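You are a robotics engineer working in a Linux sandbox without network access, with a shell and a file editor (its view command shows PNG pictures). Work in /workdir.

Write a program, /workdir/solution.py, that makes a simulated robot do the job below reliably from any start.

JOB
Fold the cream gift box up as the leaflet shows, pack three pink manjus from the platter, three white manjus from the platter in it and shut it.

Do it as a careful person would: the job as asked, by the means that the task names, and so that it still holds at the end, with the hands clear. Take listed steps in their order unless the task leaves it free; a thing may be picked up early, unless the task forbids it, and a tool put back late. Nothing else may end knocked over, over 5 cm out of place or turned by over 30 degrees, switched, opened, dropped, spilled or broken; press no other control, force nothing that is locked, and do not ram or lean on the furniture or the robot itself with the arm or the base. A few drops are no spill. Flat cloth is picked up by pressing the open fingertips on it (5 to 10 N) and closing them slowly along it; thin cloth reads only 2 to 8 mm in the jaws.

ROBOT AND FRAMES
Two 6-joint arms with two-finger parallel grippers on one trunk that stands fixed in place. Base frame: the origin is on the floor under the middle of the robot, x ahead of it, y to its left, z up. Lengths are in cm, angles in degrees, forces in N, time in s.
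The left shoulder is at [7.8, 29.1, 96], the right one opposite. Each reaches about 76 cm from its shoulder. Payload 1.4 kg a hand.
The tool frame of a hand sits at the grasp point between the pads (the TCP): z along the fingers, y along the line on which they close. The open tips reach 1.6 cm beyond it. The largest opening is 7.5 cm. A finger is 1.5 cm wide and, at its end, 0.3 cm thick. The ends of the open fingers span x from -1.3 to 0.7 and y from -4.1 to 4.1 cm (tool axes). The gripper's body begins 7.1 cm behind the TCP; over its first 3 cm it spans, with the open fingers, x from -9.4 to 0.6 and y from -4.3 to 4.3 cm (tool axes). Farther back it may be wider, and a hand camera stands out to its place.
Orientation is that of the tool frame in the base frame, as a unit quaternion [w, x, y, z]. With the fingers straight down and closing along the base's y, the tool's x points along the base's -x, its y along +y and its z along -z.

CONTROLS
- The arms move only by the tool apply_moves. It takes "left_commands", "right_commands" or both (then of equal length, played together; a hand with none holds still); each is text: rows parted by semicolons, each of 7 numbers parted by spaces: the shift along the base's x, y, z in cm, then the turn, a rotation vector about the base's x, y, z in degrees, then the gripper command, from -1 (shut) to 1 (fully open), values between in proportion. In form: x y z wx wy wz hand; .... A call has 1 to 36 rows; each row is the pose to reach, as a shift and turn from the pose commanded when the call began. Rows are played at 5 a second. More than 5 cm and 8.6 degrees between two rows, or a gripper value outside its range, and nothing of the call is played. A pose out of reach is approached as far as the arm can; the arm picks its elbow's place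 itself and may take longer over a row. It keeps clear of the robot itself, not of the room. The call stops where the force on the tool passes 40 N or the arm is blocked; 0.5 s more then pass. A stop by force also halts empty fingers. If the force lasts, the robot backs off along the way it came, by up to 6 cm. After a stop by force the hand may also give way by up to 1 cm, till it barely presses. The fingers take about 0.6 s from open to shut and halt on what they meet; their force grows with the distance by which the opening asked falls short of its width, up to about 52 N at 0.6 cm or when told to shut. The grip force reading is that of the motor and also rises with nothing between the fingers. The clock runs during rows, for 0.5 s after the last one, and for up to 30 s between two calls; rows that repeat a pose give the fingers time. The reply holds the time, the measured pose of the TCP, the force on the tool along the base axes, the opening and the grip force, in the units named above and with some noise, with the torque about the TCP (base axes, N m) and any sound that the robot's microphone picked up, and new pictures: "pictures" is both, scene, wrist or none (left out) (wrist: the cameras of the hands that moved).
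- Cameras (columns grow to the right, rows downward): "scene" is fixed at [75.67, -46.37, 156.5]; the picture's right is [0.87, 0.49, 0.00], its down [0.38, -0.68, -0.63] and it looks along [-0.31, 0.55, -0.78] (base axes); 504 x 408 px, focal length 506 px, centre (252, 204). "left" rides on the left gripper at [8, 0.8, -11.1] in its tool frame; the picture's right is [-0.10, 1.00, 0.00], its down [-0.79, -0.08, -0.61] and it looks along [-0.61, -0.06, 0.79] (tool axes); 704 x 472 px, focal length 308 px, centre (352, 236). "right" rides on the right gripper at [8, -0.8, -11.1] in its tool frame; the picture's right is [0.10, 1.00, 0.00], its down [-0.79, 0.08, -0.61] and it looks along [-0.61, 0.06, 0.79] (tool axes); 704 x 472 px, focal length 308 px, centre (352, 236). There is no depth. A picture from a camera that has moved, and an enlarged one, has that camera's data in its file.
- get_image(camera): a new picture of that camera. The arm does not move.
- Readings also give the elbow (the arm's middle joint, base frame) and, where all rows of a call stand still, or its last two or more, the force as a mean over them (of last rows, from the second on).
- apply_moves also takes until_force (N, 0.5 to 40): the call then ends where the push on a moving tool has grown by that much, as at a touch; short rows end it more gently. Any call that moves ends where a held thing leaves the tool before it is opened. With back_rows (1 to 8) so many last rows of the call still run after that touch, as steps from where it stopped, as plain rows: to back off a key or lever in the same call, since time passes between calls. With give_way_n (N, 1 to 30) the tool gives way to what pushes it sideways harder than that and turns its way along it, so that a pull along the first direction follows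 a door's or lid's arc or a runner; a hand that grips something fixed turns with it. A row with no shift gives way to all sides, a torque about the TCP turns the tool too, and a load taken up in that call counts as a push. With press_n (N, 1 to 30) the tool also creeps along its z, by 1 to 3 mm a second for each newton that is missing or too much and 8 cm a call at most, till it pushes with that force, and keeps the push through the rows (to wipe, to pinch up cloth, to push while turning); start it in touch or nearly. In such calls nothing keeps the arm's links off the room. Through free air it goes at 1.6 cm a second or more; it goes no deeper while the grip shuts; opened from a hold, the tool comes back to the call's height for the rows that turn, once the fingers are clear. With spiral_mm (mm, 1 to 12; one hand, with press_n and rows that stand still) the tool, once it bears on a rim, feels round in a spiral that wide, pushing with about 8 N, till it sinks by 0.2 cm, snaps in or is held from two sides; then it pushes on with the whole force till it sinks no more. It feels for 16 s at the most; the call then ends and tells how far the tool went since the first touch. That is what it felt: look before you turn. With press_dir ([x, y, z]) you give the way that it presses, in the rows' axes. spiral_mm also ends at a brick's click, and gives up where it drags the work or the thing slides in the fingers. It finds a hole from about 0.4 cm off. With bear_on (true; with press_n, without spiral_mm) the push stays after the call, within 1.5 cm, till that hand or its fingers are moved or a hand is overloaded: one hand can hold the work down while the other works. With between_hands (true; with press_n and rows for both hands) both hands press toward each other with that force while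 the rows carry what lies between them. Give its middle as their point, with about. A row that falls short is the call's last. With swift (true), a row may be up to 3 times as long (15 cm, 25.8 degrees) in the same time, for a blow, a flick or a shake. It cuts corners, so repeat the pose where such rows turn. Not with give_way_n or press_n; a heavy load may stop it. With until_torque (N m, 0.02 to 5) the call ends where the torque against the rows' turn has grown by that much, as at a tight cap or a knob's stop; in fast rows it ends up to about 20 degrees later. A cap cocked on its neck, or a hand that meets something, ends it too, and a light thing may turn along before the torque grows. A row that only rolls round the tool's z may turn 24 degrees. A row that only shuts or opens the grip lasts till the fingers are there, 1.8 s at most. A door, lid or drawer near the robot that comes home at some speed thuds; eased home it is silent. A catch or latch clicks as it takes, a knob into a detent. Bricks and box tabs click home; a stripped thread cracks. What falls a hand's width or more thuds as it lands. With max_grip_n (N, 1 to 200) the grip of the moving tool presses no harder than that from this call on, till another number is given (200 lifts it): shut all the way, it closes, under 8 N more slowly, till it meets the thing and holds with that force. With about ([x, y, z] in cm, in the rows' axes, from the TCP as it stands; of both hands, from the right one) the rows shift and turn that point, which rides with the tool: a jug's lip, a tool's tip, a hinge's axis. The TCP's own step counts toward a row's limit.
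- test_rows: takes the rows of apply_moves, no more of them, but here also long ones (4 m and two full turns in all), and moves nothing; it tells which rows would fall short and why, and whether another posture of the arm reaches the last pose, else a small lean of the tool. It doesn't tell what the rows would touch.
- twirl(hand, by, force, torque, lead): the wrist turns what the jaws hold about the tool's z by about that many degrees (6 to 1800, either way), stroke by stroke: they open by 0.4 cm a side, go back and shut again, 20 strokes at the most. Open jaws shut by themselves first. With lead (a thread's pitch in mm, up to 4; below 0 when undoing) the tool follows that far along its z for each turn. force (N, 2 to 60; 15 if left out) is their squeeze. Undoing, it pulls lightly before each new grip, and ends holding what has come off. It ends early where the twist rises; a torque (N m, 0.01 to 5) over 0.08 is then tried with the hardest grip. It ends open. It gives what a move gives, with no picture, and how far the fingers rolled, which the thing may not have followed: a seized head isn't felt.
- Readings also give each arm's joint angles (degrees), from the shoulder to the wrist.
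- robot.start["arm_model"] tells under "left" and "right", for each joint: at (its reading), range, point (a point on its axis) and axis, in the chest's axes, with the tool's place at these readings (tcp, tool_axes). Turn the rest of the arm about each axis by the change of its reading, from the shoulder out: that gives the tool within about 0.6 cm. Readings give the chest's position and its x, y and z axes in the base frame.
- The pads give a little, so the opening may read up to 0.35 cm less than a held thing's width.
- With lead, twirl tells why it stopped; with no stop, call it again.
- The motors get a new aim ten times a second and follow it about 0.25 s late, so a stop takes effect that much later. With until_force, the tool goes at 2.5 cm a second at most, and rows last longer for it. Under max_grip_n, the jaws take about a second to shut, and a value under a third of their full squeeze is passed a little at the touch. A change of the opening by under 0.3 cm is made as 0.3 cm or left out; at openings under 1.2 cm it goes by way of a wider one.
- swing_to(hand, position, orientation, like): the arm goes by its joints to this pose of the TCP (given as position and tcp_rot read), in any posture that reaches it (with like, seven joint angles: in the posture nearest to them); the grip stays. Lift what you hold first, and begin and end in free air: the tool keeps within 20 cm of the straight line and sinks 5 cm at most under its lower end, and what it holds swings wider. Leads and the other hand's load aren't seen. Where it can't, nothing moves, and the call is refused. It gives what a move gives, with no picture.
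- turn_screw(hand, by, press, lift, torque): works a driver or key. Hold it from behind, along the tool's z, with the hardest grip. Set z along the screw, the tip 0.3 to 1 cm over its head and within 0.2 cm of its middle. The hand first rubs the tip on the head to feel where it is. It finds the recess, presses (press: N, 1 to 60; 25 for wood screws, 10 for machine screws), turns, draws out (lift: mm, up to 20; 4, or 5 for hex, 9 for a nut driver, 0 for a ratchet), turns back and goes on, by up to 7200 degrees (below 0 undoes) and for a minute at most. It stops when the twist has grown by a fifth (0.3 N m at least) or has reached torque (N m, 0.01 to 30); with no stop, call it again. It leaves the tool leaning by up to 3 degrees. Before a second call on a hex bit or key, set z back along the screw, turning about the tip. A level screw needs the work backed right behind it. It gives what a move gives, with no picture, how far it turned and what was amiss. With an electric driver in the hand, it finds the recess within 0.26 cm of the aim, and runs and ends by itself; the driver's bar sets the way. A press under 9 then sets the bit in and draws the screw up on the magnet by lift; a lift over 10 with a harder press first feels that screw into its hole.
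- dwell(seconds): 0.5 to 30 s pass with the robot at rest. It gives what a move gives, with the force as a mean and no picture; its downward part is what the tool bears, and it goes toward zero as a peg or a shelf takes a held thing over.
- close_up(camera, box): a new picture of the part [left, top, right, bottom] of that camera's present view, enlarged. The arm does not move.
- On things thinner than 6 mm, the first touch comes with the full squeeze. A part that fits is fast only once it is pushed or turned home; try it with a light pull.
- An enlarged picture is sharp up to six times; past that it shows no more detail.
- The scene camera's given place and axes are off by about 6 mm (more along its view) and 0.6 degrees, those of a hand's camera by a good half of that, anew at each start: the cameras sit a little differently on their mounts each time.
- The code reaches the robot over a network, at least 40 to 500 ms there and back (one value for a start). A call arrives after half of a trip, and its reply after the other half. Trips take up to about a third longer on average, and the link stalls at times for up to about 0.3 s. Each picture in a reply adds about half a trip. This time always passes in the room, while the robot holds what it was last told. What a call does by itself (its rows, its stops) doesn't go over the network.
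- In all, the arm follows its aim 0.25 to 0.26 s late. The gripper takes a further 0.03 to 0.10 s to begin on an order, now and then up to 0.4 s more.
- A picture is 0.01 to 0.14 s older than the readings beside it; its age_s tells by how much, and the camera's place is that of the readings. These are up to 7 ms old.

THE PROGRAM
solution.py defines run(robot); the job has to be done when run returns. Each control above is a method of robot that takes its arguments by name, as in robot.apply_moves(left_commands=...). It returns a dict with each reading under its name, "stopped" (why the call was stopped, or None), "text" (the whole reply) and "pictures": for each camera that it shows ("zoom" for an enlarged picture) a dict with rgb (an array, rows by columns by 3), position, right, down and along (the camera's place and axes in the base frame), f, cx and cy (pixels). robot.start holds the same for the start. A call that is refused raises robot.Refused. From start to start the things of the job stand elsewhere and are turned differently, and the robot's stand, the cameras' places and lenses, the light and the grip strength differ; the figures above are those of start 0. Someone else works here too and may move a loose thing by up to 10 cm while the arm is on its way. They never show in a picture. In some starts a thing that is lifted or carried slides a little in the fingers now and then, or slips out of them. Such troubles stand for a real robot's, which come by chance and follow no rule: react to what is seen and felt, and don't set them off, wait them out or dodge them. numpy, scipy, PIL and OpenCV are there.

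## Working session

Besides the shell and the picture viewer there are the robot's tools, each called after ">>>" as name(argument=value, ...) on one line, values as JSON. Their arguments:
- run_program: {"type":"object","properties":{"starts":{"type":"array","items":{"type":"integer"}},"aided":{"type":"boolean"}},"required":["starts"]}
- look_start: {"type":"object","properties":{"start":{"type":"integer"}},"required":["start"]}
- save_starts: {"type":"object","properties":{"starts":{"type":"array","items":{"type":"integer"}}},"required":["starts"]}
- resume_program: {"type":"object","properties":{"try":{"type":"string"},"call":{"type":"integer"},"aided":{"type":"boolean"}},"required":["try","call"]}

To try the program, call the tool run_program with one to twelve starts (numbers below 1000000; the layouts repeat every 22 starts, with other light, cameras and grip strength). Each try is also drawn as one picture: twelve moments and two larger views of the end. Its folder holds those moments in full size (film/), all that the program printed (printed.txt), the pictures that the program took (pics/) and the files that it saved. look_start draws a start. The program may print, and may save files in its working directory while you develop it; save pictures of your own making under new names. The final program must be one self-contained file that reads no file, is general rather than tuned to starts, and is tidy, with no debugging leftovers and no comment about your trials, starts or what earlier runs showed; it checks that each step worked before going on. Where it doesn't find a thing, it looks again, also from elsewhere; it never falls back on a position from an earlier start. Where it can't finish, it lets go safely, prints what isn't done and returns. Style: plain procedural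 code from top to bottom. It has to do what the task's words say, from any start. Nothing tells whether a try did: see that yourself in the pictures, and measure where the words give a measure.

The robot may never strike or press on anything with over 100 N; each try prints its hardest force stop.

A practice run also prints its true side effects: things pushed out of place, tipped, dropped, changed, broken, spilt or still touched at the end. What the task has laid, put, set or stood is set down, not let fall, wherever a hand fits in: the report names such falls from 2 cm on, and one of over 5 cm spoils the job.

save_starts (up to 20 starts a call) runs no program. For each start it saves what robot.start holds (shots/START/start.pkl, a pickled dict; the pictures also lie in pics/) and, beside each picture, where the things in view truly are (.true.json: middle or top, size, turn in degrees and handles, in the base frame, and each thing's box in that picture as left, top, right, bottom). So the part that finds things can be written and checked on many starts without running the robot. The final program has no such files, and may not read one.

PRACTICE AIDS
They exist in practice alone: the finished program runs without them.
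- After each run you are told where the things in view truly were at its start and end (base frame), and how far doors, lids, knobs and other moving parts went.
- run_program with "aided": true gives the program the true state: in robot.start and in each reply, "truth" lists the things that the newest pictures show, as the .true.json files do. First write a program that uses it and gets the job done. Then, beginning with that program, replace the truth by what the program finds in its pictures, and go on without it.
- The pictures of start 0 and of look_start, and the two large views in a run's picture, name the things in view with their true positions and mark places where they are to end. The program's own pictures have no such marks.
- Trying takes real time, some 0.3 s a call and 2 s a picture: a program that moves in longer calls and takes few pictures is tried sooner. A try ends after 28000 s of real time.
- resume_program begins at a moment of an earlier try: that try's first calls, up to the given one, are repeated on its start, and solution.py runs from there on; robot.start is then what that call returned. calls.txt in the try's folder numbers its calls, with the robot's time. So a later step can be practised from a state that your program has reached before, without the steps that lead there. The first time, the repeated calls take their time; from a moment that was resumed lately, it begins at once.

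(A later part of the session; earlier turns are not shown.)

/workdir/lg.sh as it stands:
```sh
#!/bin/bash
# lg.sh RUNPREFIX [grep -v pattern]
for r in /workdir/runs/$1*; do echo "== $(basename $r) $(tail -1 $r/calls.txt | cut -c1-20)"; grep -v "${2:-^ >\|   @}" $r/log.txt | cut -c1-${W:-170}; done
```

>>> run_program(starts=[0,1,2,4,6,7,16,20], aided=true)

```text
start 0: the program crashed; ended at 405 s after 141 calls; force stops 0; side effects: none; picture: runs/074_start0/film.png
truly, at the start (base frame, cm): cream gift box middle [40.8, 15.8, 72.1], turned -46.0 degrees; pink manju middle [63.1, 0.9, 74.2], turned -45.0 degrees; cream gift box inside top [40.9, 16.0, 72.3], turned -46.0 degrees; pink manju middle [57.6, -4.6, 74.2], turned -45.0 degrees; pink manju middle [52.1, -10.1, 74.2], turned -45.0 degrees; white manju middle [57.8, -15.8, 74.2], turned -45.0 degrees; white manju middle [63.3, -10.2, 74.2], turned -45.0 degrees; white manju middle [68.8, -4.7, 74.2], turned -45.0 degrees; cream gift box left front ear middle [24.6, 17.9, 72.1], turned to -0.0 degrees (shut 90.0, open 0.0); cream gift box front wall middle [33.4, 8.8, 72.1], turned to -0.0 degrees (shut 90.0, open 0.0); cream gift box wall top middle [31.3, 6.8, 72.1], turned to -0.0 degrees (shut 90.0, open 0.0); cream gift box left side middle [32.0, 25.0, 72.1], turned to 0.0 degrees (shut 90.0, open 0.0); cream gift box inner wall middle [29.3, 4.8, 72.1], turned to -0.0 degrees (shut 90.0, open 0.0); cream gift box right front ear middle [42.2, -0.4, 72.1], turned to -0.0 degrees (shut 90.0, open 0.0); cream gift box left back ear middle [39.3, 32.1, 72.1], turned to 0.0 degrees (shut 90.0, open 0.0); cream gift box back wall middle [48.2, 22.9, 72.1], turned to -0.0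 degrees (shut 90.0, open 0.0)
truly, at the end (base frame, cm): cream gift box middle [37.9, 13.5, 72.2], turned -44.0 degrees; pink manju middle [63.1, 0.9, 74.2], turned -45.0 degrees; cream gift box inside top [38.0, 13.6, 72.3], turned -44.0 degrees; pink manju middle [57.6, -4.6, 74.2], turned -45.0 degrees; pink manju middle [52.1, -10.1, 74.2], turned -45.0 degrees; white manju middle [57.8, -15.8, 74.2], turned -45.0 degrees; white manju middle [63.3, -10.2, 74.2], turned -45.0 degrees; white manju middle [68.8, -4.7, 74.2], turned -45.0 degrees; cream gift box left lid wing middle [43.8, 36.1, 72.2], turned to 0.0 degrees (shut 90.0, open 0.0); cream gift box left back ear middle [37.5, 24.0, 75.0], turned to 91.1 degrees (shut 90.0, open 0.0); cream gift box left side middle [30.4, 20.8, 74.7], turned to 82.8 degrees (shut 90.0, open 0.0); cream gift box lid middle [51.9, 27.7, 72.2], turned to -0.0 degrees (shut 90.0, open 0.0); cream gift box back wall middle [45.1, 20.8, 72.2], turned to 0.0 degrees (shut 90.0, open 0.0); cream gift box left front ear middle [23.2, 13.5, 74.7], turned to -1.1 degrees (shut 90.0, open 0.0); cream gift box lid flap middle [58.3, 34.3, 72.2], turned to 0.0 degrees (shut 90.0, open 0.0); cream gift box right back ear middle [48.8, 13.5, 75.1], turned to 84.7 degrees (shut 90.0, open 0.0)
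truly, parts that move: cream gift box left front ear turns from 90 (shut) to 0 (open) degrees: -0 at the start, -10.5 to -0 on the way, -1.1 at the end; cream gift box front wall turns from 90 (shut) to 0 (open) degrees: -0 at the start, -0 to 0.5 on the way, 0 at the end; cream gift box wall top turns from 90 (shut) to 0 (open) degrees: -0 at the start, -0 to 0.2 on the way, 0.2 at the end; cream gift box left side turns from 90 (shut) to 0 (open) degrees: 0 at the start, 0 to 139.7 on the way, 82.8 at the end; cream gift box inner wall turns from 90 (shut) to 0 (open) degrees: -0 at the start, -0 to -0 on the way, -0 at the end; cream gift box right front ear turns from 90 (shut) to 0 (open) degrees: -0 at the start, -18.2 to 106.3 on the way, 56.2 at the end; cream gift box left back ear turns from 90 (shut) to 0 (open) degrees: 0 at the start, -10.5 to 153.6 on the way, 91.1 at the end; cream gift box back wall turns from 90 (shut) to 0 (open) degrees: -0 at the start, -0.8 to -0 on the way, 0 at the end
Traceback (most recent call last):
  File "solution.py", line 2042, in run
    step()
    ~~~~^^
  File "solution.py", line 1796, in fold_tray
    set_crease(name, fold_ear, last, 84, 166, lambda: bring(17, 36))
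    ~~~~~~~~~~^^^^^^^^^^^^^^^^^^^^^^^^^^^^^^^^^^^^^^^^^^^^^^^^^^^^^^
  File "solution.py", line 1631, in set_crease
    persist('fold the ' + TITLES[name], lambda: angle(name) >= least, step, (name,), place)
    ~~~~~~~^^^^^^^^^^^^^^^^^^^^^^^^^^^^^^^^^^^^^^^^^^^^^^^^^^^^^^^^^^^^^^^^^^^^^^^^^^^^^^^^
  File "solution.py", line 1335, in persist
    step()
    ~~~~^^
  File "solution.py", line 1629, in step
    fold(name, tried[-1])
    ~~~~^^^^^^^^^^^^^^^^^
  File "solution.py", line 1597, in fold_ear
    ends, options = [last] + [105] * (angle(name) < 40), []
                             ~~~~~~^~~~~~~~~~~~~~~~~~~~
TypeError: can't multiply sequence by non-int of type 'numpy.bool'

start 1: the program crashed; ended at 405 s after 135 calls; force stops 0; side effects: none; picture: runs/074_start1/film.png
truly, at the start (base frame, cm): cream gift box middle [37.8, 17.5, 72.1], turned -50.0 degrees; pink manju middle [48.6, -6.6, 74.2], turned -45.0 degrees; cream gift box inside top [38.0, 17.6, 72.3], turned -50.0 degrees; pink manju middle [54.1, -1.1, 74.2], turned -45.0 degrees; pink manju middle [59.6, 4.5, 74.2], turned -45.0 degrees; white manju middle [54.2, -12.2, 74.2], turned -45.0 degrees; white manju middle [65.3, -1.2, 74.2], turned -45.0 degrees; white manju middle [59.8, -6.7, 74.2], turned -45.0 degrees; cream gift box front wall middle [30.0, 10.9, 72.1], turned to -0.0 degrees (shut 90.0, open 0.0); cream gift box wall top middle [27.8, 9.1, 72.1], turned to -0.0 degrees (shut 90.0, open 0.0); cream gift box left front ear middle [21.8, 20.6, 72.1], turned to -0.0 degrees (shut 90.0, open 0.0); cream gift box inner wall middle [25.6, 7.2, 72.1], turned to -0.0 degrees (shut 90.0, open 0.0); cream gift box left side middle [29.6, 27.2, 72.1], turned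 to 0.0 degrees (shut 90.0, open 0.0); cream gift box right front ear middle [38.2, 1.2, 72.1], turned to -0.0 degrees (shut 90.0, open 0.0); cream gift box back wall middle [45.7, 24.1, 72.1], turned to -0.0 degrees (shut 90.0, open 0.0); cream gift box right side middle [46.0, 7.8, 72.1], turned to 0.0 degrees (shut 90.0, open 0.0)
truly, at the end (base frame, cm): cream gift box middle [37.3, 13.3, 72.2], turned -45.0 degrees; pink manju middle [48.6, -6.6, 74.2], turned -45.0 degrees; cream gift box inside top [37.4, 13.4, 72.3], turned -45.0 degrees; pink manju middle [54.1, -1.1, 74.2], turned -45.0 degrees; pink manju middle [59.6, 4.5, 74.2], turned -45.0 degrees; white manju middle [54.2, -12.2, 74.2], turned -45.0 degrees; white manju middle [65.3, -1.2, 74.2], turned -45.0 degrees; white manju middle [59.8, -6.7, 74.2], turned -45.0 degrees; cream gift box left lid wing middle [43.5, 35.8, 72.2], turned to 0.1 degrees (shut 90.0, open 0.0); cream gift box left back ear middle [37.1, 23.8, 75.0], turned to 91.3 degrees (shut 90.0, open 0.0); cream gift box left side middle [29.9, 20.7, 74.7], turned to 83.5 degrees (shut 90.0, open 0.0); cream gift box lid middle [51.4, 27.3, 72.1], turned to 0.0 degrees (shut 90.0, open 0.0); cream gift box back wall middle [44.6, 20.5, 72.2], turned to -0.0 degrees (shut 90.0, open 0.0); cream gift box left front ear middle [22.6, 13.5, 74.7], turned to -1.1 degrees (shut 90.0, open 0.0); cream gift box lid flap middle [58.0, 33.8, 72.1], turned to -0.0 degrees (shut 90.0, open 0.0); gift box leaflet middle [67.5, 46.3, 85.3], turned -45.0 degrees
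truly, parts that move: cream gift box front wall turns from 90 (shut) to 0 (open) degrees: -0 at the start, -0 to 1.1 on the way, 0 at the end; cream gift box wall top turns from 90 (shut) to 0 (open) degrees: -0 at the start, -0 to 0.2 on the way, 0.2 at the end; cream gift box left front ear turns from 90 (shut) to 0 (open) degrees: -0 at the start, -12.6 to -0 on the way, -1.1 at the end; cream gift box inner wall turns from 90 (shut) to 0 (open) degrees: -0 at the start, -0 to -0 on the way, 0 at the end; cream gift box left side turns from 90 (shut) to 0 (open) degrees: 0 at the start, 0 to 140.6 on the way, 83.5 at the end; cream gift box right front ear turns from 90 (shut) to 0 (open) degrees: -0 at the start, -18.6 to 0.3 on the way, -6.4 at the end; cream gift box back wall turns from 90 (shut) to 0 (open) degrees: -0 at the start, -1.1 to 0.1 on the way, -0 at the end; cream gift box right side turns from 90 (shut) to 0 (open) degrees: 0 at the start, 0 to 142.9 on the way, 81.6 at the end
Traceback (most recent call last):
  File "solution.py", line 2042, in run
    step()
    ~~~~^^
  File "solution.py", line 1796, in fold_tray
    set_crease(name, fold_ear, last, 84, 166, lambda: bring(17, 36))
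    ~~~~~~~~~~^^^^^^^^^^^^^^^^^^^^^^^^^^^^^^^^^^^^^^^^^^^^^^^^^^^^^^
  File "solution.py", line 1631, in set_crease
    persist('fold the ' + TITLES[name], lambda: angle(name) >= least, step, (name,), place)
    ~~~~~~~^^^^^^^^^^^^^^^^^^^^^^^^^^^^^^^^^^^^^^^^^^^^^^^^^^^^^^^^^^^^^^^^^^^^^^^^^^^^^^^^
  File "solution.py", line 1335, in persist
    step()
    ~~~~^^
  File "solution.py", line 1629, in step
    fold(name, tried[-1])
    ~~~~^^^^^^^^^^^^^^^^^
  File "solution.py", line 1597, in fold_ear
    ends, options = [last] + [105] * (angle(name) < 40), []
                             ~~~~~~^~~~~~~~~~~~~~~~~~~~
TypeError: can't multiply sequence by non-int of type 'numpy.bool'

start 2: the program crashed; ended at 349 s after 123 calls; force stops 0; side effects: none; picture: runs/074_start2/film.png
truly, at the start (base frame, cm): cream gift box middle [43.3, 12.2, 72.1], turned -40.0 degrees; pink manju middle [55.7, -13.6, 74.2], turned -45.0 degrees; cream gift box inside top [43.4, 12.4, 72.3], turned -40.0 degrees; pink manju middle [61.2, -8.1, 74.2], turned -45.0 degrees; pink manju middle [66.7, -2.6, 74.2], turned -45.0 degrees; white manju middle [72.3, -8.3, 74.2], turned -45.0 degrees; white manju middle [61.3, -19.3, 74.2], turned -45.0 degrees; white manju middle [66.8, -13.8, 74.2], turned -45.0 degrees; cream gift box left front ear middle [27.0, 12.5, 72.1], turned to -0.0 degrees (shut 90.0, open 0.0); cream gift box wall top middle [34.9, 2.2, 72.1], turned to -0.0 degrees (shut 90.0, open 0.0); cream gift box inner wall middle [33.1, 0.0, 72.1], turned to -0.0 degrees (shut 90.0, open 0.0); cream gift box front wall middle [36.8, 4.4, 72.1], turned to -0.0 degrees (shut 90.0, open 0.0); cream gift box left side middle [33.6, 20.4, 72.1],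 turned to 0.0 degrees (shut 90.0, open 0.0); cream gift box right front ear middle [46.5, -3.8, 72.1], turned to -0.0 degrees (shut 90.0, open 0.0); cream gift box left back ear middle [40.1, 28.2, 72.1], turned to 0.0 degrees (shut 90.0, open 0.0); cream gift box back wall middle [49.9, 20.1, 72.1], turned to -0.0 degrees (shut 90.0, open 0.0)
truly, at the end (base frame, cm): cream gift box middle [38.0, 14.4, 72.2], turned -43.0 degrees; pink manju middle [55.7, -13.6, 74.2], turned -45.0 degrees; cream gift box inside top [38.2, 14.5, 72.3], turned -43.0 degrees; pink manju middle [61.2, -8.1, 74.2], turned -45.0 degrees; pink manju middle [66.7, -2.6, 74.2], turned -45.0 degrees; white manju middle [72.3, -8.3, 74.2], turned -45.0 degrees; white manju middle [61.3, -19.3, 74.2], turned -45.0 degrees; white manju middle [66.8, -13.8, 74.2], turned -45.0 degrees; cream gift box left lid wing middle [43.3, 37.1, 72.2], turned to 0.1 degrees (shut 90.0, open 0.0); cream gift box left back ear middle [37.4, 24.9, 75.1], turned to 91.1 degrees (shut 90.0, open 0.0); cream gift box left side middle [30.3, 21.5, 74.7], turned to 81.8 degrees (shut 90.0, open 0.0); cream gift box lid middle [51.6, 29.0, 72.1], turned to 0.1 degrees (shut 90.0, open 0.0); cream gift box back wall middle [45.0, 21.9, 72.2], turned to -0.1 degrees (shut 90.0, open 0.0); cream gift box lid flap middle [57.9, 35.8, 72.2], turned to 0.0 degrees (shut 90.0, open 0.0); cream gift box left front ear middle [23.3, 14.1, 74.7], turned to -1.0 degrees (shut 90.0, open 0.0); cream gift box right back ear middle [48.9, 14.7, 75.1], turned to 84.1 degrees (shut 90.0, open 0.0)
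truly, parts that move: cream gift box left front ear turns from 90 (shut) to 0 (open) degrees: -0 at the start, -7.4 to -0 on the way, -1 at the end; cream gift box wall top turns from 90 (shut) to 0 (open) degrees: -0 at the start, -0 to 0.2 on the way, 0.2 at the end; cream gift box inner wall turns from 90 (shut) to 0 (open) degrees: -0 at the start, -0 to -0 on the way, -0 at the end; cream gift box front wall turns from 90 (shut) to 0 (open) degrees: -0 at the start, -0 to 1.1 on the way, 0 at the end; cream gift box left side turns from 90 (shut) to 0 (open) degrees: 0 at the start, 0 to 138.2 on the way, 81.8 at the end; cream gift box right front ear turns from 90 (shut) to 0 (open) degrees: -0 at the start, -12.6 to 0.2 on the way, -0.8 at the end; cream gift box left back ear turns from 90 (shut) to 0 (open) degrees: 0 at the start, -7.4 to 153.6 on the way, 91.1 at the end; cream gift box back wall turns from 90 (shut) to 0 (open) degrees: -0 at the start, -1.1 to -0 on the way, -0.1 at the end
Traceback (most recent call last):
  File "solution.py", line 2042, in run
    step()
    ~~~~^^
  File "solution.py", line 1796, in fold_tray
    set_crease(name, fold_ear, last, 84, 166, lambda: bring(17, 36))
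    ~~~~~~~~~~^^^^^^^^^^^^^^^^^^^^^^^^^^^^^^^^^^^^^^^^^^^^^^^^^^^^^^
  File "solution.py", line 1631, in set_crease
    persist('fold the ' + TITLES[name], lambda: angle(name) >= least, step, (name,), place)
    ~~~~~~~^^^^^^^^^^^^^^^^^^^^^^^^^^^^^^^^^^^^^^^^^^^^^^^^^^^^^^^^^^^^^^^^^^^^^^^^^^^^^^^^
  File "solution.py", line 1335, in persist
    step()
    ~~~~^^
  File "solution.py", line 1629, in step
    fold(name, tried[-1])
    ~~~~^^^^^^^^^^^^^^^^^
  File "solution.py", line 1597, in fold_ear
    ends, options = [last] + [105] * (angle(name) < 40), []
                             ~~~~~~^~~~~~~~~~~~~~~~~~~~
TypeError: can't multiply sequence by non-int of type 'numpy.bool'

start 4: the program crashed; ended at 385 s after 148 calls; force stops 0; side effects: none; picture: runs/074_start4/film.png
truly, at the start (base frame, cm): cream gift box middle [34.5, 21.4, 72.1], turned -49.0 degrees; pink manju middle [54.1, -1.1, 74.2], turned -45.0 degrees; cream gift box inside top [34.6, 21.6, 72.3], turned -49.0 degrees; pink manju middle [59.6, 4.5, 74.2], turned -45.0 degrees; pink manju middle [48.6, -6.6, 74.2], turned -45.0 degrees; white manju middle [59.8, -6.7, 74.2], turned -45.0 degrees; white manju middle [54.2, -12.2, 74.2], turned -45.0 degrees; white manju middle [65.3, -1.2, 74.2], turned -45.0 degrees; cream gift box inner wall middle [22.4, 11.1, 72.1], turned to -0.0 degrees (shut 90.0, open 0.0); cream gift box wall top middle [24.6, 12.9, 72.1], turned to -0.0 degrees (shut 90.0, open 0.0); cream gift box front wall middle [26.7, 14.8, 72.1], turned to -0.0 degrees (shut 90.0, open 0.0); cream gift box right front ear middle [35.0, 5.1, 72.1], turned to -0.0 degrees (shut 90.0, open 0.0); cream gift box left front ear middle [18.5, 24.4, 72.1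], turned to -0.0 degrees (shut 90.0, open 0.0); cream gift box right side middle [42.8, 11.8, 72.1], turned to 0.0 degrees (shut 90.0, open 0.0); cream gift box left side middle [26.2, 31.1, 72.1], turned to 0.0 degrees (shut 90.0, open 0.0); platter middle [56.9, -3.9, 72.4], turned -45.0 degrees
truly, at the end (base frame, cm): cream gift box middle [37.4, 14.1, 72.2], turned -45.0 degrees; pink manju middle [54.1, -1.1, 74.2], turned -45.0 degrees; cream gift box inside top [37.6, 14.3, 72.3], turned -45.0 degrees; pink manju middle [59.6, 4.5, 74.2], turned -45.0 degrees; pink manju middle [48.6, -6.6, 74.2], turned -45.0 degrees; white manju middle [59.8, -6.7, 74.2], turned -45.0 degrees; white manju middle [54.2, -12.2, 74.2], turned -45.0 degrees; white manju middle [65.3, -1.2, 74.2], turned -45.0 degrees; cream gift box left lid wing middle [43.4, 36.7, 72.2], turned to 0.1 degrees (shut 90.0, open 0.0); cream gift box left back ear middle [37.1, 24.6, 75.0], turned to 91.3 degrees (shut 90.0, open 0.0); cream gift box left side middle [30.0, 21.5, 74.7], turned to 83.4 degrees (shut 90.0, open 0.0); cream gift box lid middle [51.5, 28.3, 72.2], turned to 0.0 degrees (shut 90.0, open 0.0); cream gift box back wall middle [44.6, 21.4, 72.2], turned to -0.0 degrees (shut 90.0, open 0.0); cream gift box left front ear middle [22.8, 14.3, 74.7], turned to -1.1 degrees (shut 90.0, open 0.0); cream gift box lid flap middle [58.0, 34.9, 72.1], turned to 0.0 degrees (shut 90.0, open 0.0); cream gift box right back ear middle [48.5, 14.1, 75.2], turned to 81.0 degrees (shut 90.0, open 0.0)
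truly, parts that move: cream gift box inner wall turns from 90 (shut) to 0 (open) degrees: -0 at the start, -0 to -0 on the way, -0 at the end; cream gift box wall top turns from 90 (shut) to 0 (open) degrees: -0 at the start, -0 to -0 on the way, -0 at the end; cream gift box front wall turns from 90 (shut) to 0 (open) degrees: -0 at the start, -0 to 0.4 on the way, 0.2 at the end; cream gift box right front ear turns from 90 (shut) to 0 (open) degrees: -0 at the start, -9 to 0.3 on the way, -1 at the end; cream gift box left front ear turns from 90 (shut) to 0 (open) degrees: -0 at the start, -13 to -0 on the way, -1.1 at the end; cream gift box right side turns from 90 (shut) to 0 (open) degrees: 0 at the start, 0 to 139 on the way, 78.9 at the end; cream gift box left side turns from 90 (shut) to 0 (open) degrees: 0 at the start, 0 to 140.9 on the way, 83.4 at the end; cream gift box left back ear turns from 90 (shut) to 0 (open) degrees: 0 at the start, -13 to 154.3 on the way, 91.3 at the end
Traceback (most recent call last):
  File "solution.py", line 2042, in run
    step()
    ~~~~^^
  File "solution.py", line 1796, in fold_tray
    set_crease(name, fold_ear, last, 84, 166, lambda: bring(17, 36))
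    ~~~~~~~~~~^^^^^^^^^^^^^^^^^^^^^^^^^^^^^^^^^^^^^^^^^^^^^^^^^^^^^^
  File "solution.py", line 1631, in set_crease
    persist('fold the ' + TITLES[name], lambda: angle(name) >= least, step, (name,), place)
    ~~~~~~~^^^^^^^^^^^^^^^^^^^^^^^^^^^^^^^^^^^^^^^^^^^^^^^^^^^^^^^^^^^^^^^^^^^^^^^^^^^^^^^^
  File "solution.py", line 1335, in persist
    step()
    ~~~~^^
  File "solution.py", line 1629, in step
    fold(name, tried[-1])
    ~~~~^^^^^^^^^^^^^^^^^
  File "solution.py", line 1597, in fold_ear
    ends, options = [last] + [105] * (angle(name) < 40), []
                             ~~~~~~^~~~~~~~~~~~~~~~~~~~
TypeError: can't multiply sequence by non-int of type 'numpy.bool'

start 6: the program crashed; ended at 581 s after 233 calls; force stops 0; side effects: none; picture: runs/074_start6/film.png
truly, at the start (base frame, cm): cream gift box middle [32.2, 23.3, 72.1], turned -54.0 degrees; pink manju middle [45.0, -3.0, 74.2], turned -45.0 degrees; cream gift box inside top [32.3, 23.4, 72.3], turned -54.0 degrees; pink manju middle [56.1, 8.0, 74.2], turned -45.0 degrees; pink manju middle [50.6, 2.5, 74.2], turned -45.0 degrees; white manju middle [50.7, -8.7, 74.2], turned -45.0 degrees; white manju middle [56.2, -3.2, 74.2], turned -45.0 degrees; white manju middle [61.7, 2.3, 74.2], turned -45.0 degrees; cream gift box front wall middle [23.9, 17.3, 72.1], turned to -0.0 degrees (shut 90.0, open 0.0); cream gift box wall top middle [21.5, 15.6, 72.1], turned to -0.0 degrees (shut 90.0, open 0.0); cream gift box right front ear middle [31.3, 7.0, 72.1], turned to -0.0 degrees (shut 90.0, open 0.0); cream gift box right side middle [39.6, 13.0, 72.1], turned to 0.0 degrees (shut 90.0, open 0.0); cream gift box inner wall middle [19.2, 14.0, 72.1], turned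 to -0.0 degrees (shut 90.0, open 0.0); cream gift box back wall middle [40.5, 29.3, 72.1], turned to -0.0 degrees (shut 90.0, open 0.0); cream gift box left front ear middle [16.4, 27.6, 72.1], turned to -0.0 degrees (shut 90.0, open 0.0); cream gift box left side middle [24.7, 33.6, 72.1], turned to 0.0 degrees (shut 90.0, open 0.0)
truly, at the end (base frame, cm): cream gift box middle [37.1, 13.7, 72.2], turned -43.0 degrees; pink manju middle [45.0, -3.0, 74.2], turned -45.0 degrees; cream gift box inside top [37.2, 13.8, 72.3], turned -43.0 degrees; pink manju middle [56.1, 8.0, 74.2], turned -45.0 degrees; pink manju middle [50.6, 2.5, 74.2], turned -45.0 degrees; white manju middle [50.7, -8.7, 74.2], turned -45.0 degrees; white manju middle [56.2, -3.2, 74.2], turned -45.0 degrees; white manju middle [61.7, 2.3, 74.2], turned -45.0 degrees; cream gift box left lid wing middle [42.2, 36.4, 72.2], turned to 0.1 degrees (shut 90.0, open 0.0); cream gift box left back ear middle [36.4, 24.2, 75.1], turned to 90.8 degrees (shut 90.0, open 0.0); cream gift box left side middle [29.4, 20.7, 74.7], turned to 82.4 degrees (shut 90.0, open 0.0); cream gift box lid middle [50.6, 28.3, 72.1], turned to 0.0 degrees (shut 90.0, open 0.0); cream gift box back wall middle [44.0, 21.2, 72.2], turned to -0.1 degrees (shut 90.0, open 0.0); cream gift box lid flap middle [56.8, 35.2, 72.2], turned to 0.1 degrees (shut 90.0, open 0.0); cream gift box left front ear middle [22.4, 13.2, 74.7], turned to -1.1 degrees (shut 90.0, open 0.0); gift box leaflet middle [66.4, 48.5, 85.3], turned -44.0 degrees
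truly, parts that move: cream gift box front wall turns from 90 (shut) to 0 (open) degrees: -0 at the start, -0 to 1.6 on the way, 0.2 at the end; cream gift box wall top turns from 90 (shut) to 0 (open) degrees: -0 at the start, -0 to 0.3 on the way, 0.3 at the end; cream gift box right front ear turns from 90 (shut) to 0 (open) degrees: -0 at the start, -11.9 to 0.6 on the way, -1.1 at the end; cream gift box right side turns from 90 (shut) to 0 (open) degrees: 0 at the start, 0 to 140.3 on the way, 80.2 at the end; cream gift box inner wall turns from 90 (shut) to 0 (open) degrees: -0 at the start, -0 to -0 on the way, -0 at the end; cream gift box back wall turns from 90 (shut) to 0 (open) degrees: -0 at the start, -1.2 to 0.1 on the way, -0.1 at the end; cream gift box left front ear turns from 90 (shut) to 0 (open) degrees: -0 at the start, -1.2 to -0 on the way, -1.1 at the end; cream gift box left side turns from 90 (shut) to 0 (open) degrees: 0 at the start, 0 to 139.3 on the way, 82.4 at the end
Traceback (most recent call last):
  File "solution.py", line 2042, in run
    step()
    ~~~~^^
  File "solution.py", line 1796, in fold_tray
    set_crease(name, fold_ear, last, 84, 166, lambda: bring(17, 36))
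    ~~~~~~~~~~^^^^^^^^^^^^^^^^^^^^^^^^^^^^^^^^^^^^^^^^^^^^^^^^^^^^^^
  File "solution.py", line 1631, in set_crease
    persist('fold the ' + TITLES[name], lambda: angle(name) >= least, step, (name,), place)
    ~~~~~~~^^^^^^^^^^^^^^^^^^^^^^^^^^^^^^^^^^^^^^^^^^^^^^^^^^^^^^^^^^^^^^^^^^^^^^^^^^^^^^^^
  File "solution.py", line 1335, in persist
    step()
    ~~~~^^
  File "solution.py", line 1629, in step
    fold(name, tried[-1])
    ~~~~^^^^^^^^^^^^^^^^^
  File "solution.py", line 1597, in fold_ear
    ends, options = [last] + [105] * (angle(name) < 40), []
                             ~~~~~~^~~~~~~~~~~~~~~~~~~~
TypeError: can't multiply sequence by non-int of type 'numpy.bool'

start 7: the program crashed; ended at 354 s after 143 calls; force stops 0; side effects: none; picture: runs/074_start7/film.png
truly, at the start (base frame, cm): cream gift box middle [33.8, 19.6, 72.1], turned -45.0 degrees; pink manju middle [45.0, -3.0, 74.2], turned -45.0 degrees; cream gift box inside top [33.9, 19.7, 72.3], turned -45.0 degrees; pink manju middle [50.6, 2.5, 74.2], turned -45.0 degrees; pink manju middle [56.1, 8.0, 74.2], turned -45.0 degrees; white manju middle [61.7, 2.3, 74.2], turned -45.0 degrees; white manju middle [56.2, -3.2, 74.2], turned -45.0 degrees; white manju middle [50.7, -8.7, 74.2], turned -45.0 degrees; cream gift box front wall middle [26.5, 12.4, 72.1], turned to -0.0 degrees (shut 90.0, open 0.0); cream gift box wall top middle [24.5, 10.3, 72.1], turned to -0.0 degrees (shut 90.0, open 0.0); cream gift box inner wall middle [22.5, 8.3, 72.1], turned to -0.0 degrees (shut 90.0, open 0.0); cream gift box right front ear middle [35.5, 3.4, 72.1], turned to -0.0 degrees (shut 90.0, open 0.0); cream gift box right side middle [42.7, 10.6, 72.1], turned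 to 0.0 degrees (shut 90.0, open 0.0); cream gift box left front ear middle [17.5, 21.3, 72.1], turned to -0.0 degrees (shut 90.0, open 0.0); cream gift box left side middle [24.8, 28.6, 72.1], turned to 0.0 degrees (shut 90.0, open 0.0); cream gift box back wall middle [41.0, 26.8, 72.1], turned to -0.0 degrees (shut 90.0, open 0.0)
truly, at the end (base frame, cm): cream gift box middle [37.9, 14.5, 72.2], turned -44.0 degrees; pink manju middle [45.0, -3.0, 74.2], turned -45.0 degrees; cream gift box inside top [38.0, 14.7, 72.3], turned -44.0 degrees; pink manju middle [50.6, 2.5, 74.2], turned -45.0 degrees; pink manju middle [56.1, 8.0, 74.2], turned -45.0 degrees; white manju middle [61.7, 2.3, 74.2], turned -45.0 degrees; white manju middle [56.2, -3.2, 74.2], turned -45.0 degrees; white manju middle [50.7, -8.7, 74.2], turned -45.0 degrees; cream gift box left lid wing middle [43.7, 37.1, 72.2], turned to 0.1 degrees (shut 90.0, open 0.0); cream gift box left back ear middle [37.5, 25.1, 75.1], turned to 90.7 degrees (shut 90.0, open 0.0); cream gift box left side middle [30.4, 21.9, 74.7], turned to 82.4 degrees (shut 90.0, open 0.0); cream gift box lid middle [51.8, 28.8, 72.2], turned to -0.0 degrees (shut 90.0, open 0.0); cream gift box back wall middle [45.1, 21.8, 72.2], turned to 0.0 degrees (shut 90.0, open 0.0); cream gift box lid flap middle [58.3, 35.4, 72.1], turned to 0.0 degrees (shut 90.0, open 0.0); cream gift box left front ear middle [23.2, 14.6, 74.7], turned to -1.2 degrees (shut 90.0, open 0.0); gift box leaflet middle [65.7, 49.9, 85.3], turned -44.0 degrees
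truly, parts that move: cream gift box front wall turns from 90 (shut) to 0 (open) degrees: -0 at the start, -0 to 1.2 on the way, -0 at the end; cream gift box wall top turns from 90 (shut) to 0 (open) degrees: -0 at the start, -0 to 0.2 on the way, 0.2 at the end; cream gift box inner wall turns from 90 (shut) to 0 (open) degrees: -0 at the start, -0 to -0 on the way, -0 at the end; cream gift box right front ear turns from 90 (shut) to 0 (open) degrees: -0 at the start, -8 to 0.1 on the way, -1.1 at the end; cream gift box right side turns from 90 (shut) to 0 (open) degrees: 0 at the start, 0 to 138.5 on the way, 65.6 at the end; cream gift box left front ear turns from 90 (shut) to 0 (open) degrees: -0 at the start, -1.3 to -0 on the way, -1.2 at the end; cream gift box left side turns from 90 (shut) to 0 (open) degrees: 0 at the start, 0 to 139.1 on the way, 82.4 at the end; cream gift box back wall turns from 90 (shut) to 0 (open) degrees: -0 at the start, -1.4 to -0 on the way, 0 at the end
Traceback (most recent call last):
  File "solution.py", line 2042, in run
    step()
    ~~~~^^
  File "solution.py", line 1796, in fold_tray
    set_crease(name, fold_ear, last, 84, 166, lambda: bring(17, 36))
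    ~~~~~~~~~~^^^^^^^^^^^^^^^^^^^^^^^^^^^^^^^^^^^^^^^^^^^^^^^^^^^^^^
  File "solution.py", line 1631, in set_crease
    persist('fold the ' + TITLES[name], lambda: angle(name) >= least, step, (name,), place)
    ~~~~~~~^^^^^^^^^^^^^^^^^^^^^^^^^^^^^^^^^^^^^^^^^^^^^^^^^^^^^^^^^^^^^^^^^^^^^^^^^^^^^^^^
  File "solution.py", line 1335, in persist
    step()
    ~~~~^^
  File "solution.py", line 1629, in step
    fold(name, tried[-1])
    ~~~~^^^^^^^^^^^^^^^^^
  File "solution.py", line 1597, in fold_ear
    ends, options = [last] + [105] * (angle(name) < 40), []
                             ~~~~~~^~~~~~~~~~~~~~~~~~~~
TypeError: can't multiply sequence by non-int of type 'numpy.bool'

start 16: the program crashed; ended at 329 s after 123 calls; force stops 0; side effects: none; picture: runs/074_start16/film.png
truly, at the start (base frame, cm): cream gift box middle [43.3, 13.4, 72.1], turned -60.0 degrees; pink manju middle [61.2, -8.1, 74.2], turned -45.0 degrees; cream gift box inside top [43.4, 13.5, 72.3], turned -60.0 degrees; pink manju middle [66.7, -2.6, 74.2], turned -45.0 degrees; pink manju middle [55.6, -13.6, 74.2], turned -45.0 degrees; white manju middle [66.8, -13.8, 74.2], turned -45.0 degrees; white manju middle [61.3, -19.3, 74.2], turned -45.0 degrees; white manju middle [72.3, -8.3, 74.2], turned -45.0 degrees; cream gift box front wall middle [34.4, 8.3, 72.1], turned to -0.0 degrees (shut 90.0, open 0.0); cream gift box wall top middle [31.9, 6.8, 72.1], turned to -0.0 degrees (shut 90.0, open 0.0); cream gift box inner wall middle [29.5, 5.4, 72.1], turned to -0.0 degrees (shut 90.0, open 0.0); cream gift box left front ear middle [28.0, 19.3, 72.1], turned to -0.0 degrees (shut 90.0, open 0.0); cream gift box left side middle [36.9, 24.4, 72.1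], turned to 0.0 degrees (shut 90.0, open 0.0); cream gift box right front ear middle [40.8, -2.7, 72.1], turned to -0.0 degrees (shut 90.0, open 0.0); cream gift box right side middle [49.6, 2.4, 72.1], turned to 0.0 degrees (shut 90.0, open 0.0); cream gift box back wall middle [52.1, 18.5, 72.1], turned to -0.0 degrees (shut 90.0, open 0.0)
truly, at the end (base frame, cm): cream gift box middle [37.9, 13.8, 72.2], turned -44.0 degrees; pink manju middle [61.2, -8.1, 74.2], turned -45.0 degrees; cream gift box inside top [38.0, 13.9, 72.3], turned -44.0 degrees; pink manju middle [66.7, -2.6, 74.2], turned -45.0 degrees; pink manju middle [55.6, -13.6, 74.2], turned -45.0 degrees; white manju middle [66.8, -13.8, 74.2], turned -45.0 degrees; white manju middle [61.3, -19.3, 74.2], turned -45.0 degrees; white manju middle [72.3, -8.3, 74.2], turned -45.0 degrees; cream gift box left lid wing middle [43.7, 36.4, 72.2], turned to 0.0 degrees (shut 90.0, open 0.0); cream gift box left back ear middle [37.5, 24.4, 75.1], turned to 91.1 degrees (shut 90.0, open 0.0); cream gift box left side middle [30.4, 21.2, 74.7], turned to 82.4 degrees (shut 90.0, open 0.0); cream gift box lid middle [51.8, 28.1, 72.1], turned to 0.0 degrees (shut 90.0, open 0.0); cream gift box back wall middle [45.0, 21.1, 72.2], turned to -0.0 degrees (shut 90.0, open 0.0); cream gift box lid flap middle [58.3, 34.7, 72.2], turned to 0.0 degrees (shut 90.0, open 0.0); cream gift box left front ear middle [23.2, 13.9, 74.7], turned to -1.0 degrees (shut 90.0, open 0.0); cream gift box right back ear middle [48.7, 13.9, 75.0], turned to 84.8 degrees (shut 90.0, open 0.0)
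truly, parts that move: cream gift box front wall turns from 90 (shut) to 0 (open) degrees: -0 at the start, -0 to 0.6 on the way, -0 at the end; cream gift box wall top turns from 90 (shut) to 0 (open) degrees: -0 at the start, -0 to 0.2 on the way, 0.2 at the end; cream gift box inner wall turns from 90 (shut) to 0 (open) degrees: -0 at the start, -0 to -0 on the way, -0 at the end; cream gift box left front ear turns from 90 (shut) to 0 (open) degrees: -0 at the start, -9.7 to -0 on the way, -1 at the end; cream gift box left side turns from 90 (shut) to 0 (open) degrees: 0 at the start, 0 to 139.3 on the way, 82.4 at the end; cream gift box right front ear turns from 90 (shut) to 0 (open) degrees: -0 at the start, -14.2 to 0.1 on the way, -1.3 at the end; cream gift box right side turns from 90 (shut) to 0 (open) degrees: 0 at the start, 0 to 141.4 on the way, 82.8 at the end; cream gift box back wall turns from 90 (shut) to 0 (open) degrees: -0 at the start, -1 to -0 on the way, -0 at the end
Traceback (most recent call last):
  File "solution.py", line 2042, in run
    step()
    ~~~~^^
  File "solution.py", line 1796, in fold_tray
    set_crease(name, fold_ear, last, 84, 166, lambda: bring(17, 36))
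    ~~~~~~~~~~^^^^^^^^^^^^^^^^^^^^^^^^^^^^^^^^^^^^^^^^^^^^^^^^^^^^^^
  File "solution.py", line 1631, in set_crease
    persist('fold the ' + TITLES[name], lambda: angle(name) >= least, step, (name,), place)
    ~~~~~~~^^^^^^^^^^^^^^^^^^^^^^^^^^^^^^^^^^^^^^^^^^^^^^^^^^^^^^^^^^^^^^^^^^^^^^^^^^^^^^^^
  File "solution.py", line 1335, in persist
    step()
    ~~~~^^
  File "solution.py", line 1629, in step
    fold(name, tried[-1])
    ~~~~^^^^^^^^^^^^^^^^^
  File "solution.py", line 1597, in fold_ear
    ends, options = [last] + [105] * (angle(name) < 40), []
                             ~~~~~~^~~~~~~~~~~~~~~~~~~~
TypeError: can't multiply sequence by non-int of type 'numpy.bool'

start 20: the program crashed; ended at 496 s after 175 calls; force stops 0; side effects: none; picture: runs/074_start20/film.png
truly, at the start (base frame, cm): cream gift box middle [35.5, 28.2, 72.1], turned -33.0 degrees; pink manju middle [54.1, 6.0, 74.2], turned -45.0 degrees; cream gift box inside top [35.6, 28.4, 72.3], turned -33.0 degrees; pink manju middle [59.6, 11.5, 74.2], turned -45.0 degrees; pink manju middle [48.6, 0.5, 74.2], turned -45.0 degrees; white manju middle [59.8, 0.4, 74.2], turned -45.0 degrees; white manju middle [65.3, 5.9, 74.2], turned -45.0 degrees; white manju middle [54.2, -5.2, 74.2], turned -45.0 degrees; cream gift box front wall middle [30.0, 19.6, 72.1], turned to -0.0 degrees (shut 90.0, open 0.0); cream gift box wall top middle [28.4, 17.2, 72.1], turned to -0.0 degrees (shut 90.0, open 0.0); cream gift box inner wall middle [26.9, 14.8, 72.1], turned to -0.0 degrees (shut 90.0, open 0.0); cream gift box left front ear middle [19.3, 26.4, 72.1], turned to -0.0 degrees (shut 90.0, open 0.0); cream gift box right front ear middle [40.7, 12.7, 72.1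], turned to -0.0 degrees (shut 90.0, open 0.0); cream gift box left side middle [24.8, 35.1, 72.1], turned to 0.0 degrees (shut 90.0, open 0.0); cream gift box right side middle [46.2, 21.4, 72.1], turned to 0.0 degrees (shut 90.0, open 0.0); cream gift box back wall middle [41.0, 36.8, 72.1], turned to -0.0 degrees (shut 90.0, open 0.0)
truly, at the end (base frame, cm): cream gift box middle [37.8, 15.3, 72.2], turned -45.0 degrees; pink manju middle [54.1, 6.0, 74.2], turned -45.0 degrees; cream gift box inside top [37.9, 15.5, 72.3], turned -45.0 degrees; pink manju middle [59.6, 11.5, 74.2], turned -45.0 degrees; pink manju middle [48.6, 0.5, 74.2], turned -45.0 degrees; white manju middle [59.8, 0.4, 74.2], turned -45.0 degrees; white manju middle [65.3, 5.9, 74.2], turned -45.0 degrees; white manju middle [54.2, -5.2, 74.2], turned -45.0 degrees; cream gift box left lid wing middle [43.8, 37.9, 72.2], turned to 0.1 degrees (shut 90.0, open 0.0); cream gift box left back ear middle [37.4, 25.9, 75.1], turned to 91.1 degrees (shut 90.0, open 0.0); cream gift box left side middle [30.3, 22.8, 74.7], turned to 81.4 degrees (shut 90.0, open 0.0); cream gift box lid middle [51.8, 29.5, 72.1], turned to 0.0 degrees (shut 90.0, open 0.0); cream gift box back wall middle [45.0, 22.6, 72.2], turned to -0.0 degrees (shut 90.0, open 0.0); cream gift box left front ear middle [23.1, 15.5, 74.7], turned to -1.0 degrees (shut 90.0, open 0.0); cream gift box lid flap middle [58.3, 36.0, 72.2], turned to 0.0 degrees (shut 90.0, open 0.0); cream gift box right back ear middle [48.7, 15.3, 75.1], turned to 82.4 degrees (shut 90.0, open 0.0)
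truly, parts that move: cream gift box front wall turns from 90 (shut) to 0 (open) degrees: -0 at the start, -0 to 0.8 on the way, 0 at the end; cream gift box wall top turns from 90 (shut) to 0 (open) degrees: -0 at the start, -0 to 0.2 on the way, 0.2 at the end; cream gift box inner wall turns from 90 (shut) to 0 (open) degrees: -0 at the start, -0 to -0 on the way, 0 at the end; cream gift box left front ear turns from 90 (shut) to 0 (open) degrees: -0 at the start, -1 to -0 on the way, -1 at the end; cream gift box right front ear turns from 90 (shut) to 0 (open) degrees: -0 at the start, -0.8 to -0 on the way, -0.8 at the end; cream gift box left side turns from 90 (shut) to 0 (open) degrees: 0 at the start, 0 to 137.3 on the way, 81.4 at the end; cream gift box right side turns from 90 (shut) to 0 (open) degrees: 0 at the start, 0 to 140.3 on the way, 81.2 at the end; cream gift box back wall turns from 90 (shut) to 0 (open) degrees: -0 at the start, -1 to 0.1 on the way, -0 at the end
Traceback (most recent call last):
  File "solution.py", line 2042, in run
    step()
    ~~~~^^
  File "solution.py", line 1796, in fold_tray
    set_crease(name, fold_ear, last, 84, 166, lambda: bring(17, 36))
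    ~~~~~~~~~~^^^^^^^^^^^^^^^^^^^^^^^^^^^^^^^^^^^^^^^^^^^^^^^^^^^^^^
  File "solution.py", line 1631, in set_crease
    persist('fold the ' + TITLES[name], lambda: angle(name) >= least, step, (name,), place)
    ~~~~~~~^^^^^^^^^^^^^^^^^^^^^^^^^^^^^^^^^^^^^^^^^^^^^^^^^^^^^^^^^^^^^^^^^^^^^^^^^^^^^^^^
  File "solution.py", line 1335, in persist
    step()
    ~~~~^^
  File "solution.py", line 1629, in step
    fold(name, tried[-1])
    ~~~~^^^^^^^^^^^^^^^^^
  File "solution.py", line 1597, in fold_ear
    ends, options = [last] + [105] * (angle(name) < 40), []
                             ~~~~~~^~~~~~~~~~~~~~~~~~~~
TypeError: can't multiply sequence by non-int of type 'numpy.bool'
```

```bash
cd /workdir
W=140 ./lg.sh 074_start0 '   @' | tail -n +3; for s in 6 7 20; do W=140 ./lg.sh 074_start$s '   @\|^\[\|^ >' | tail -n +3; done
```

```text
   calibrated 0.67 0.99 [0.99 0.96 0.95 0.96 0.98 0.97 0.97 0.95 0.98 0.92]
   food 43  [1.  1.1 1.1 1.  1.1 1.1] [7. 7. 7. 7. 7. 7.]
 = [45] look u16.7 v40.1 -46 q0.99 e[0. 0.] -0
 > fold the left side l c0.0 robot3.6 p[-13. 0. 3.] z[0.1 -0. ] r c0.9 rs5.0 p[6. 0. 0.] z[-0.3 0.2]
[53] up L [-10.7 0.1 3.1] e[0.4 0.1 -0. ] F[-9. 0. 1.] g6.6 ls=34 box[ 1. -0.]-0
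[56] over L [-5.3 0.2 2.5] e[0. 0.2 0.2] F[-5. -1. 9.] g3.9 lfe=-7 ls=138 lbe=-7 box[ 1. -0.]-0
 = [62] look u16.7 v40.1 -46 q0.96 e[-0. 0.] -0 rs0 ls82
 > move the box l c0.0 lbe1.5 p[-11. 3. 7.] z[0. 0.]
[68] moved L [-10.2 -1.4 3.4] e[0. -0.1 0. ] F[1. 2. -0.] g0.2 lfe=-1 ls=89 lbe=-1 box[ 0.8 -3.8]1
 = [71] look u16.5 v36.4 -45 q0.95 e[-0.1 0. ] -0
 > fold the right side r c0.5 manjus5.9 p[13. -6. 3.] z[-0.1 -0. ] l c0.6 robot0.3 p[-6. -5. 0.] z[0.4 0.1]
[79] up R [11.3 -6.2 2.2] e[0.1 -0.2 -1. ] F[11. 2. -2.] g6.6 ls=82 rs=20 box[ 0.9 -0.1]-0
[82] over R [4.9 -6.1 2.9] e[-0.5 -0.1 0.6] F[4. -1. 8.] g3.9 rfe=-10 rs=140 box[ 0.9 -0.1]-0
 = [88] look u16.5 v36.4 -45 q0.85 e[-0.1 0. ] -0 rs85 rbe0/-6
 > fold the left back ear l c0.0 bw2.6 p[-11. 11. 7.] z[0.1 0. ] r c0.8 rfe3.0 p[6. -10. 0.] z[-0. 0.4]
[96] pinch L [-10.4 11.2 2.7] e[0.1 -0.1 -0.2] F[-0. 0. 1.] g0.2 rfe=-6 lbe=-0 box[ 0.9 -0.1]-0
[97] over L [-8.7 3.9 3.1] e[-0. 0.2 0. ] F[2. 1. -2.] g0.2 lbe=154 rs=84 box[ 0.9 -0.1]-0
[99] back L [-6.6 7.1 3.1] e[-0.1 -0. -0.2] F[-2. -1. 1.] g0.2 ls=84 lbe=93 box[ 0.9 -0.1]-0
 = [105] look u16.5 v36.4 -45 q0.85 e[-0.1 0. ] -0 rbe0/-6 lbe91
 > fold the right back ear l c0.0 bw2.6 p[11. 11. 7.] z[-0.1 0. ] r c0.8 robot2.9 p[-0. -10. 0.] z[-0.1 0.3]
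[113] pinch L [10.4 11.4 2.5] e[-0.1 0.1 -0.4] F[-1. -1. 1.] g0.2  box[ 0.9 -0.1]-0
[114] over L [8. 4.3 2.9] e[-0.7 0.6 -0.2] F[0. 2. 0.] g0.3 rs=83 rbe=142 box[ 0.7 -0.1]1
[116] back L [6.3 7.3 3. ] e[-0.2 0.1 -0.3] F[3. 3. 2.] g0.2 rbe=92 box[ 0.7 -0.1]1
 = [122] look u16.3 v36.4 -44 q0.90 e[-0. 0.1] -0 rbe84
 > fold the right front ear l c0.3 fw2.6 p[11. -11. 7.] z[-0.1 -0.1] r c1.4 ls1.4 p[-6. -5. 0.] z[-0.2 0.6]
[130] pinch L [10.6 -11.7 2.8] e[0.1 -0.2 -0.1] F[-1. 1. 0.] g0.2 ls=83 rfe=-0 lbe=91 rs=84 box[ 0.9 -0. ]-0
   # 131 left hand out of reach, approached as far as the arm can: row 22 (row 22: the arm would meet the other arm; short by 0.2 cm and 3.0
   # 132 left hand out of reach, approached as far as the arm can: row 1 (row 1: the arm would meet the other arm; short by 0.3 cm and 5.0 d
Trying to fold the right front ear: the move ended early: out of reach
 = [140] look u16.4 v36.4 -44 q0.94 e[-0.1 0.1] -0 rfe58
   calibrated 0.62 0.99 [1.   0.98 1.   0.98 0.96 0.95 0.98 0.96 0.97 0.97]
   food 43  [1.2 1.2 1.1 1.3 1.  1.1] [7. 7. 7. 7. 7. 7.]
 = [45] look u5.5 v39.6 -53 q0.99 e[0. 0.] -1
   food 46  [0.5 0.5 0.5 0.3 0.4 0.3] [7. 7. 7. 7. 7. 7.]
 = [62] look u5.6 v39.7 -54 q0.95 e[-0. 0.] -0 rs-0 ls81
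   food 63  [0.5 0.5 0.5 0.3 0.4 0.3] [7. 7. 7. 7. 7. 7.]
 = [71] look u10.5 v36.1 -45 q0.92 e[-0.1 -0.1] -0
   food 72  [0.5 0.5 0.5 0.3 0.4 0.3] [7. 7. 7. 7. 7. 7.]
Trying to fold the right side: the right hand is held up
 = [87] look u9.9 v35.4 -50 q0.94 e[-0.1 -0. ] -1 rs-0
   food 88  [0.5 0.5 0.5 0.3 0.4 0.3] [7. 7. 7. 7. 7. 7.]
 = [96] look u10.6 v36.0 -45 q0.93 e[-0.1 0. ] -1
   food 97  [0.5 0.5 0.5 0.3 0.4 0.3] [7. 7. 7. 7. 7. 7.]
Trying to fold the right side: the right hand is held up
 = [112] look u10.0 v35.3 -51 q0.94 e[-0.1 -0. ] -1 rs-0
   food 113  [0.5 0.5 0.5 0.3 0.4 0.3] [7. 7. 7. 7. 7. 7.]
 = [121] look u10.5 v36.0 -45 q0.92 e[-0.1 -0.1] -1
   food 122  [0.5 0.5 0.5 0.3 0.4 0.3] [7. 7. 7. 7. 7. 7.]
 = [138] look u8.9 v36.9 -45 q0.91 e[-0.1 -0. ] -1 rs2
   food 139  [0.5 0.5 0.5 0.3 0.4 0.3] [7. 7. 7. 7. 7. 7.]
 = [147] look u10.5 v36.3 -45 q0.92 e[-0.1 -0. ] -0
   food 148  [0.5 0.5 0.5 0.3 0.4 0.3] [7. 7. 7. 7. 7. 7.]
Trying to fold the right side: the right hand is held up
 = [166] look u9.1 v35.0 -55 q0.85 e[-0.1 -0. ] -1 rs17
   food 167  [0.5 0.5 0.5 0.3 0.4 0.3] [7. 7. 7. 7. 7. 7.]
 = [175] look u10.6 v35.9 -45 q0.82 e[-0.1 -0. ] -1 rs21
   food 176  [0.5 0.5 0.5 0.3 0.4 0.3] [7. 7. 7. 7. 7. 7.]
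 = [189] look u10.6 v35.9 -45 q0.90 e[-0.1 -0. ] -1 rs83
   food 190  [0.5 0.5 0.5 0.3 0.4 0.3] [7. 7. 7. 7. 7. 7.]
 = [198] look u16.5 v36.1 -45 q0.92 e[-0.1 -0.1] -1
   food 199  [0.5 0.5 0.5 0.3 0.4 0.3] [7. 7. 7. 7. 7. 7.]
 = [215] look u16.4 v36.1 -45 q0.91 e[-0.1 -0.1] -0 lbe91
   food 216  [0.5 0.5 0.5 0.3 0.4 0.3] [7. 7. 7. 7. 7. 7.]
 = [232] look u15.8 v36.4 -42 q0.90 e[-0.1 -0.1] -1 rs81 rbe82
   food 233  [0.5 0.5 0.5 0.3 0.4 0.3] [7. 7. 7. 7. 7. 7.]
   calibrated 0.48 0.97 [0.98 1.   0.93 1.   0.99 0.94 0.95 0.91 0.98 0.96]
   food 43  [1.6 1.5 1.5 1.5 1.6 1.5] [7. 7. 7. 7. 7. 7.]
 = [45] look u8.9 v36.8 -45 q0.96 e[0. 0.] 0
 = [62] look u8.9 v36.8 -46 q0.94 e[-0. -0.] 1 rs-0 ls82
 = [71] look u10.3 v36.3 -45 q0.94 e[0. 0.] 0
 = [88] look u10.3 v36.3 -45 q0.94 e[ 0. -0.] 0 rs82 ls75
 = [97] look u16.1 v36.1 -45 q0.93 e[0. 0.] -0 ls82
 = [114] look u16.1 v36.1 -45 q0.94 e[0. 0.] -0 lbe90
Trying to fold the right back ear: the left hand is held up
 = [131] look u16.1 v34.2 -40 q0.34 e[-0.6 1.2] 7 rs48 ls77/82 rbe70 lbe96/91
 = [133] look u14.8 v34.6 -33 q0.88 e[-0. 0.] 0 rs66 rbe70
 = [142] look u15.4 v36.2 -45 q0.92 e[-0. -0.] 1
   calibrated 0.43 0.9 [0.99 1.   0.95 0.97 0.98 1.   0.99 0.9  0.97 0.94]
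   food 43  [1.4 1.3 1.4 1.3 1.3 1.4] [7. 7. 6. 6. 6. 6.]
 = [45] look u4.1 v44.4 -33 q0.90 e[0. 0.] -0
Trying to raise a side: the left hand is held up
 = [61] look u4.0 v44.5 -34 q0.91 e[-0. 0.] -0 rs-0 ls-0
Trying to raise a side: the left hand is held up
 = [77] look u3.7 v44.7 -35 q0.91 e[-0. 0.] -0 rs-0 ls1
 = [94] look u4.1 v44.9 -38 q0.86 e[0. 0.] -0 rs-0 ls81
 = [103] look u10.2 v36.3 -45 q0.90 e[-0. -0.1] -0
 = [122] look u10.2 v36.3 -45 q0.86 e[-0. 0.] -0 rs84
 = [131] look u14.7 v36.9 -45 q0.89 e[ 0.1 -0. ] -0
 = [148] look u14.6 v36.9 -45 q0.90 e[-0. -0.] -0 ls81 lbe90
 = [165] look u14.7 v36.8 -40 q0.89 e[ 0. -0.] 0 rbe82
 = [174] look u14.8 v36.9 -45 q0.91 e[ 0. -0.1] -0
```

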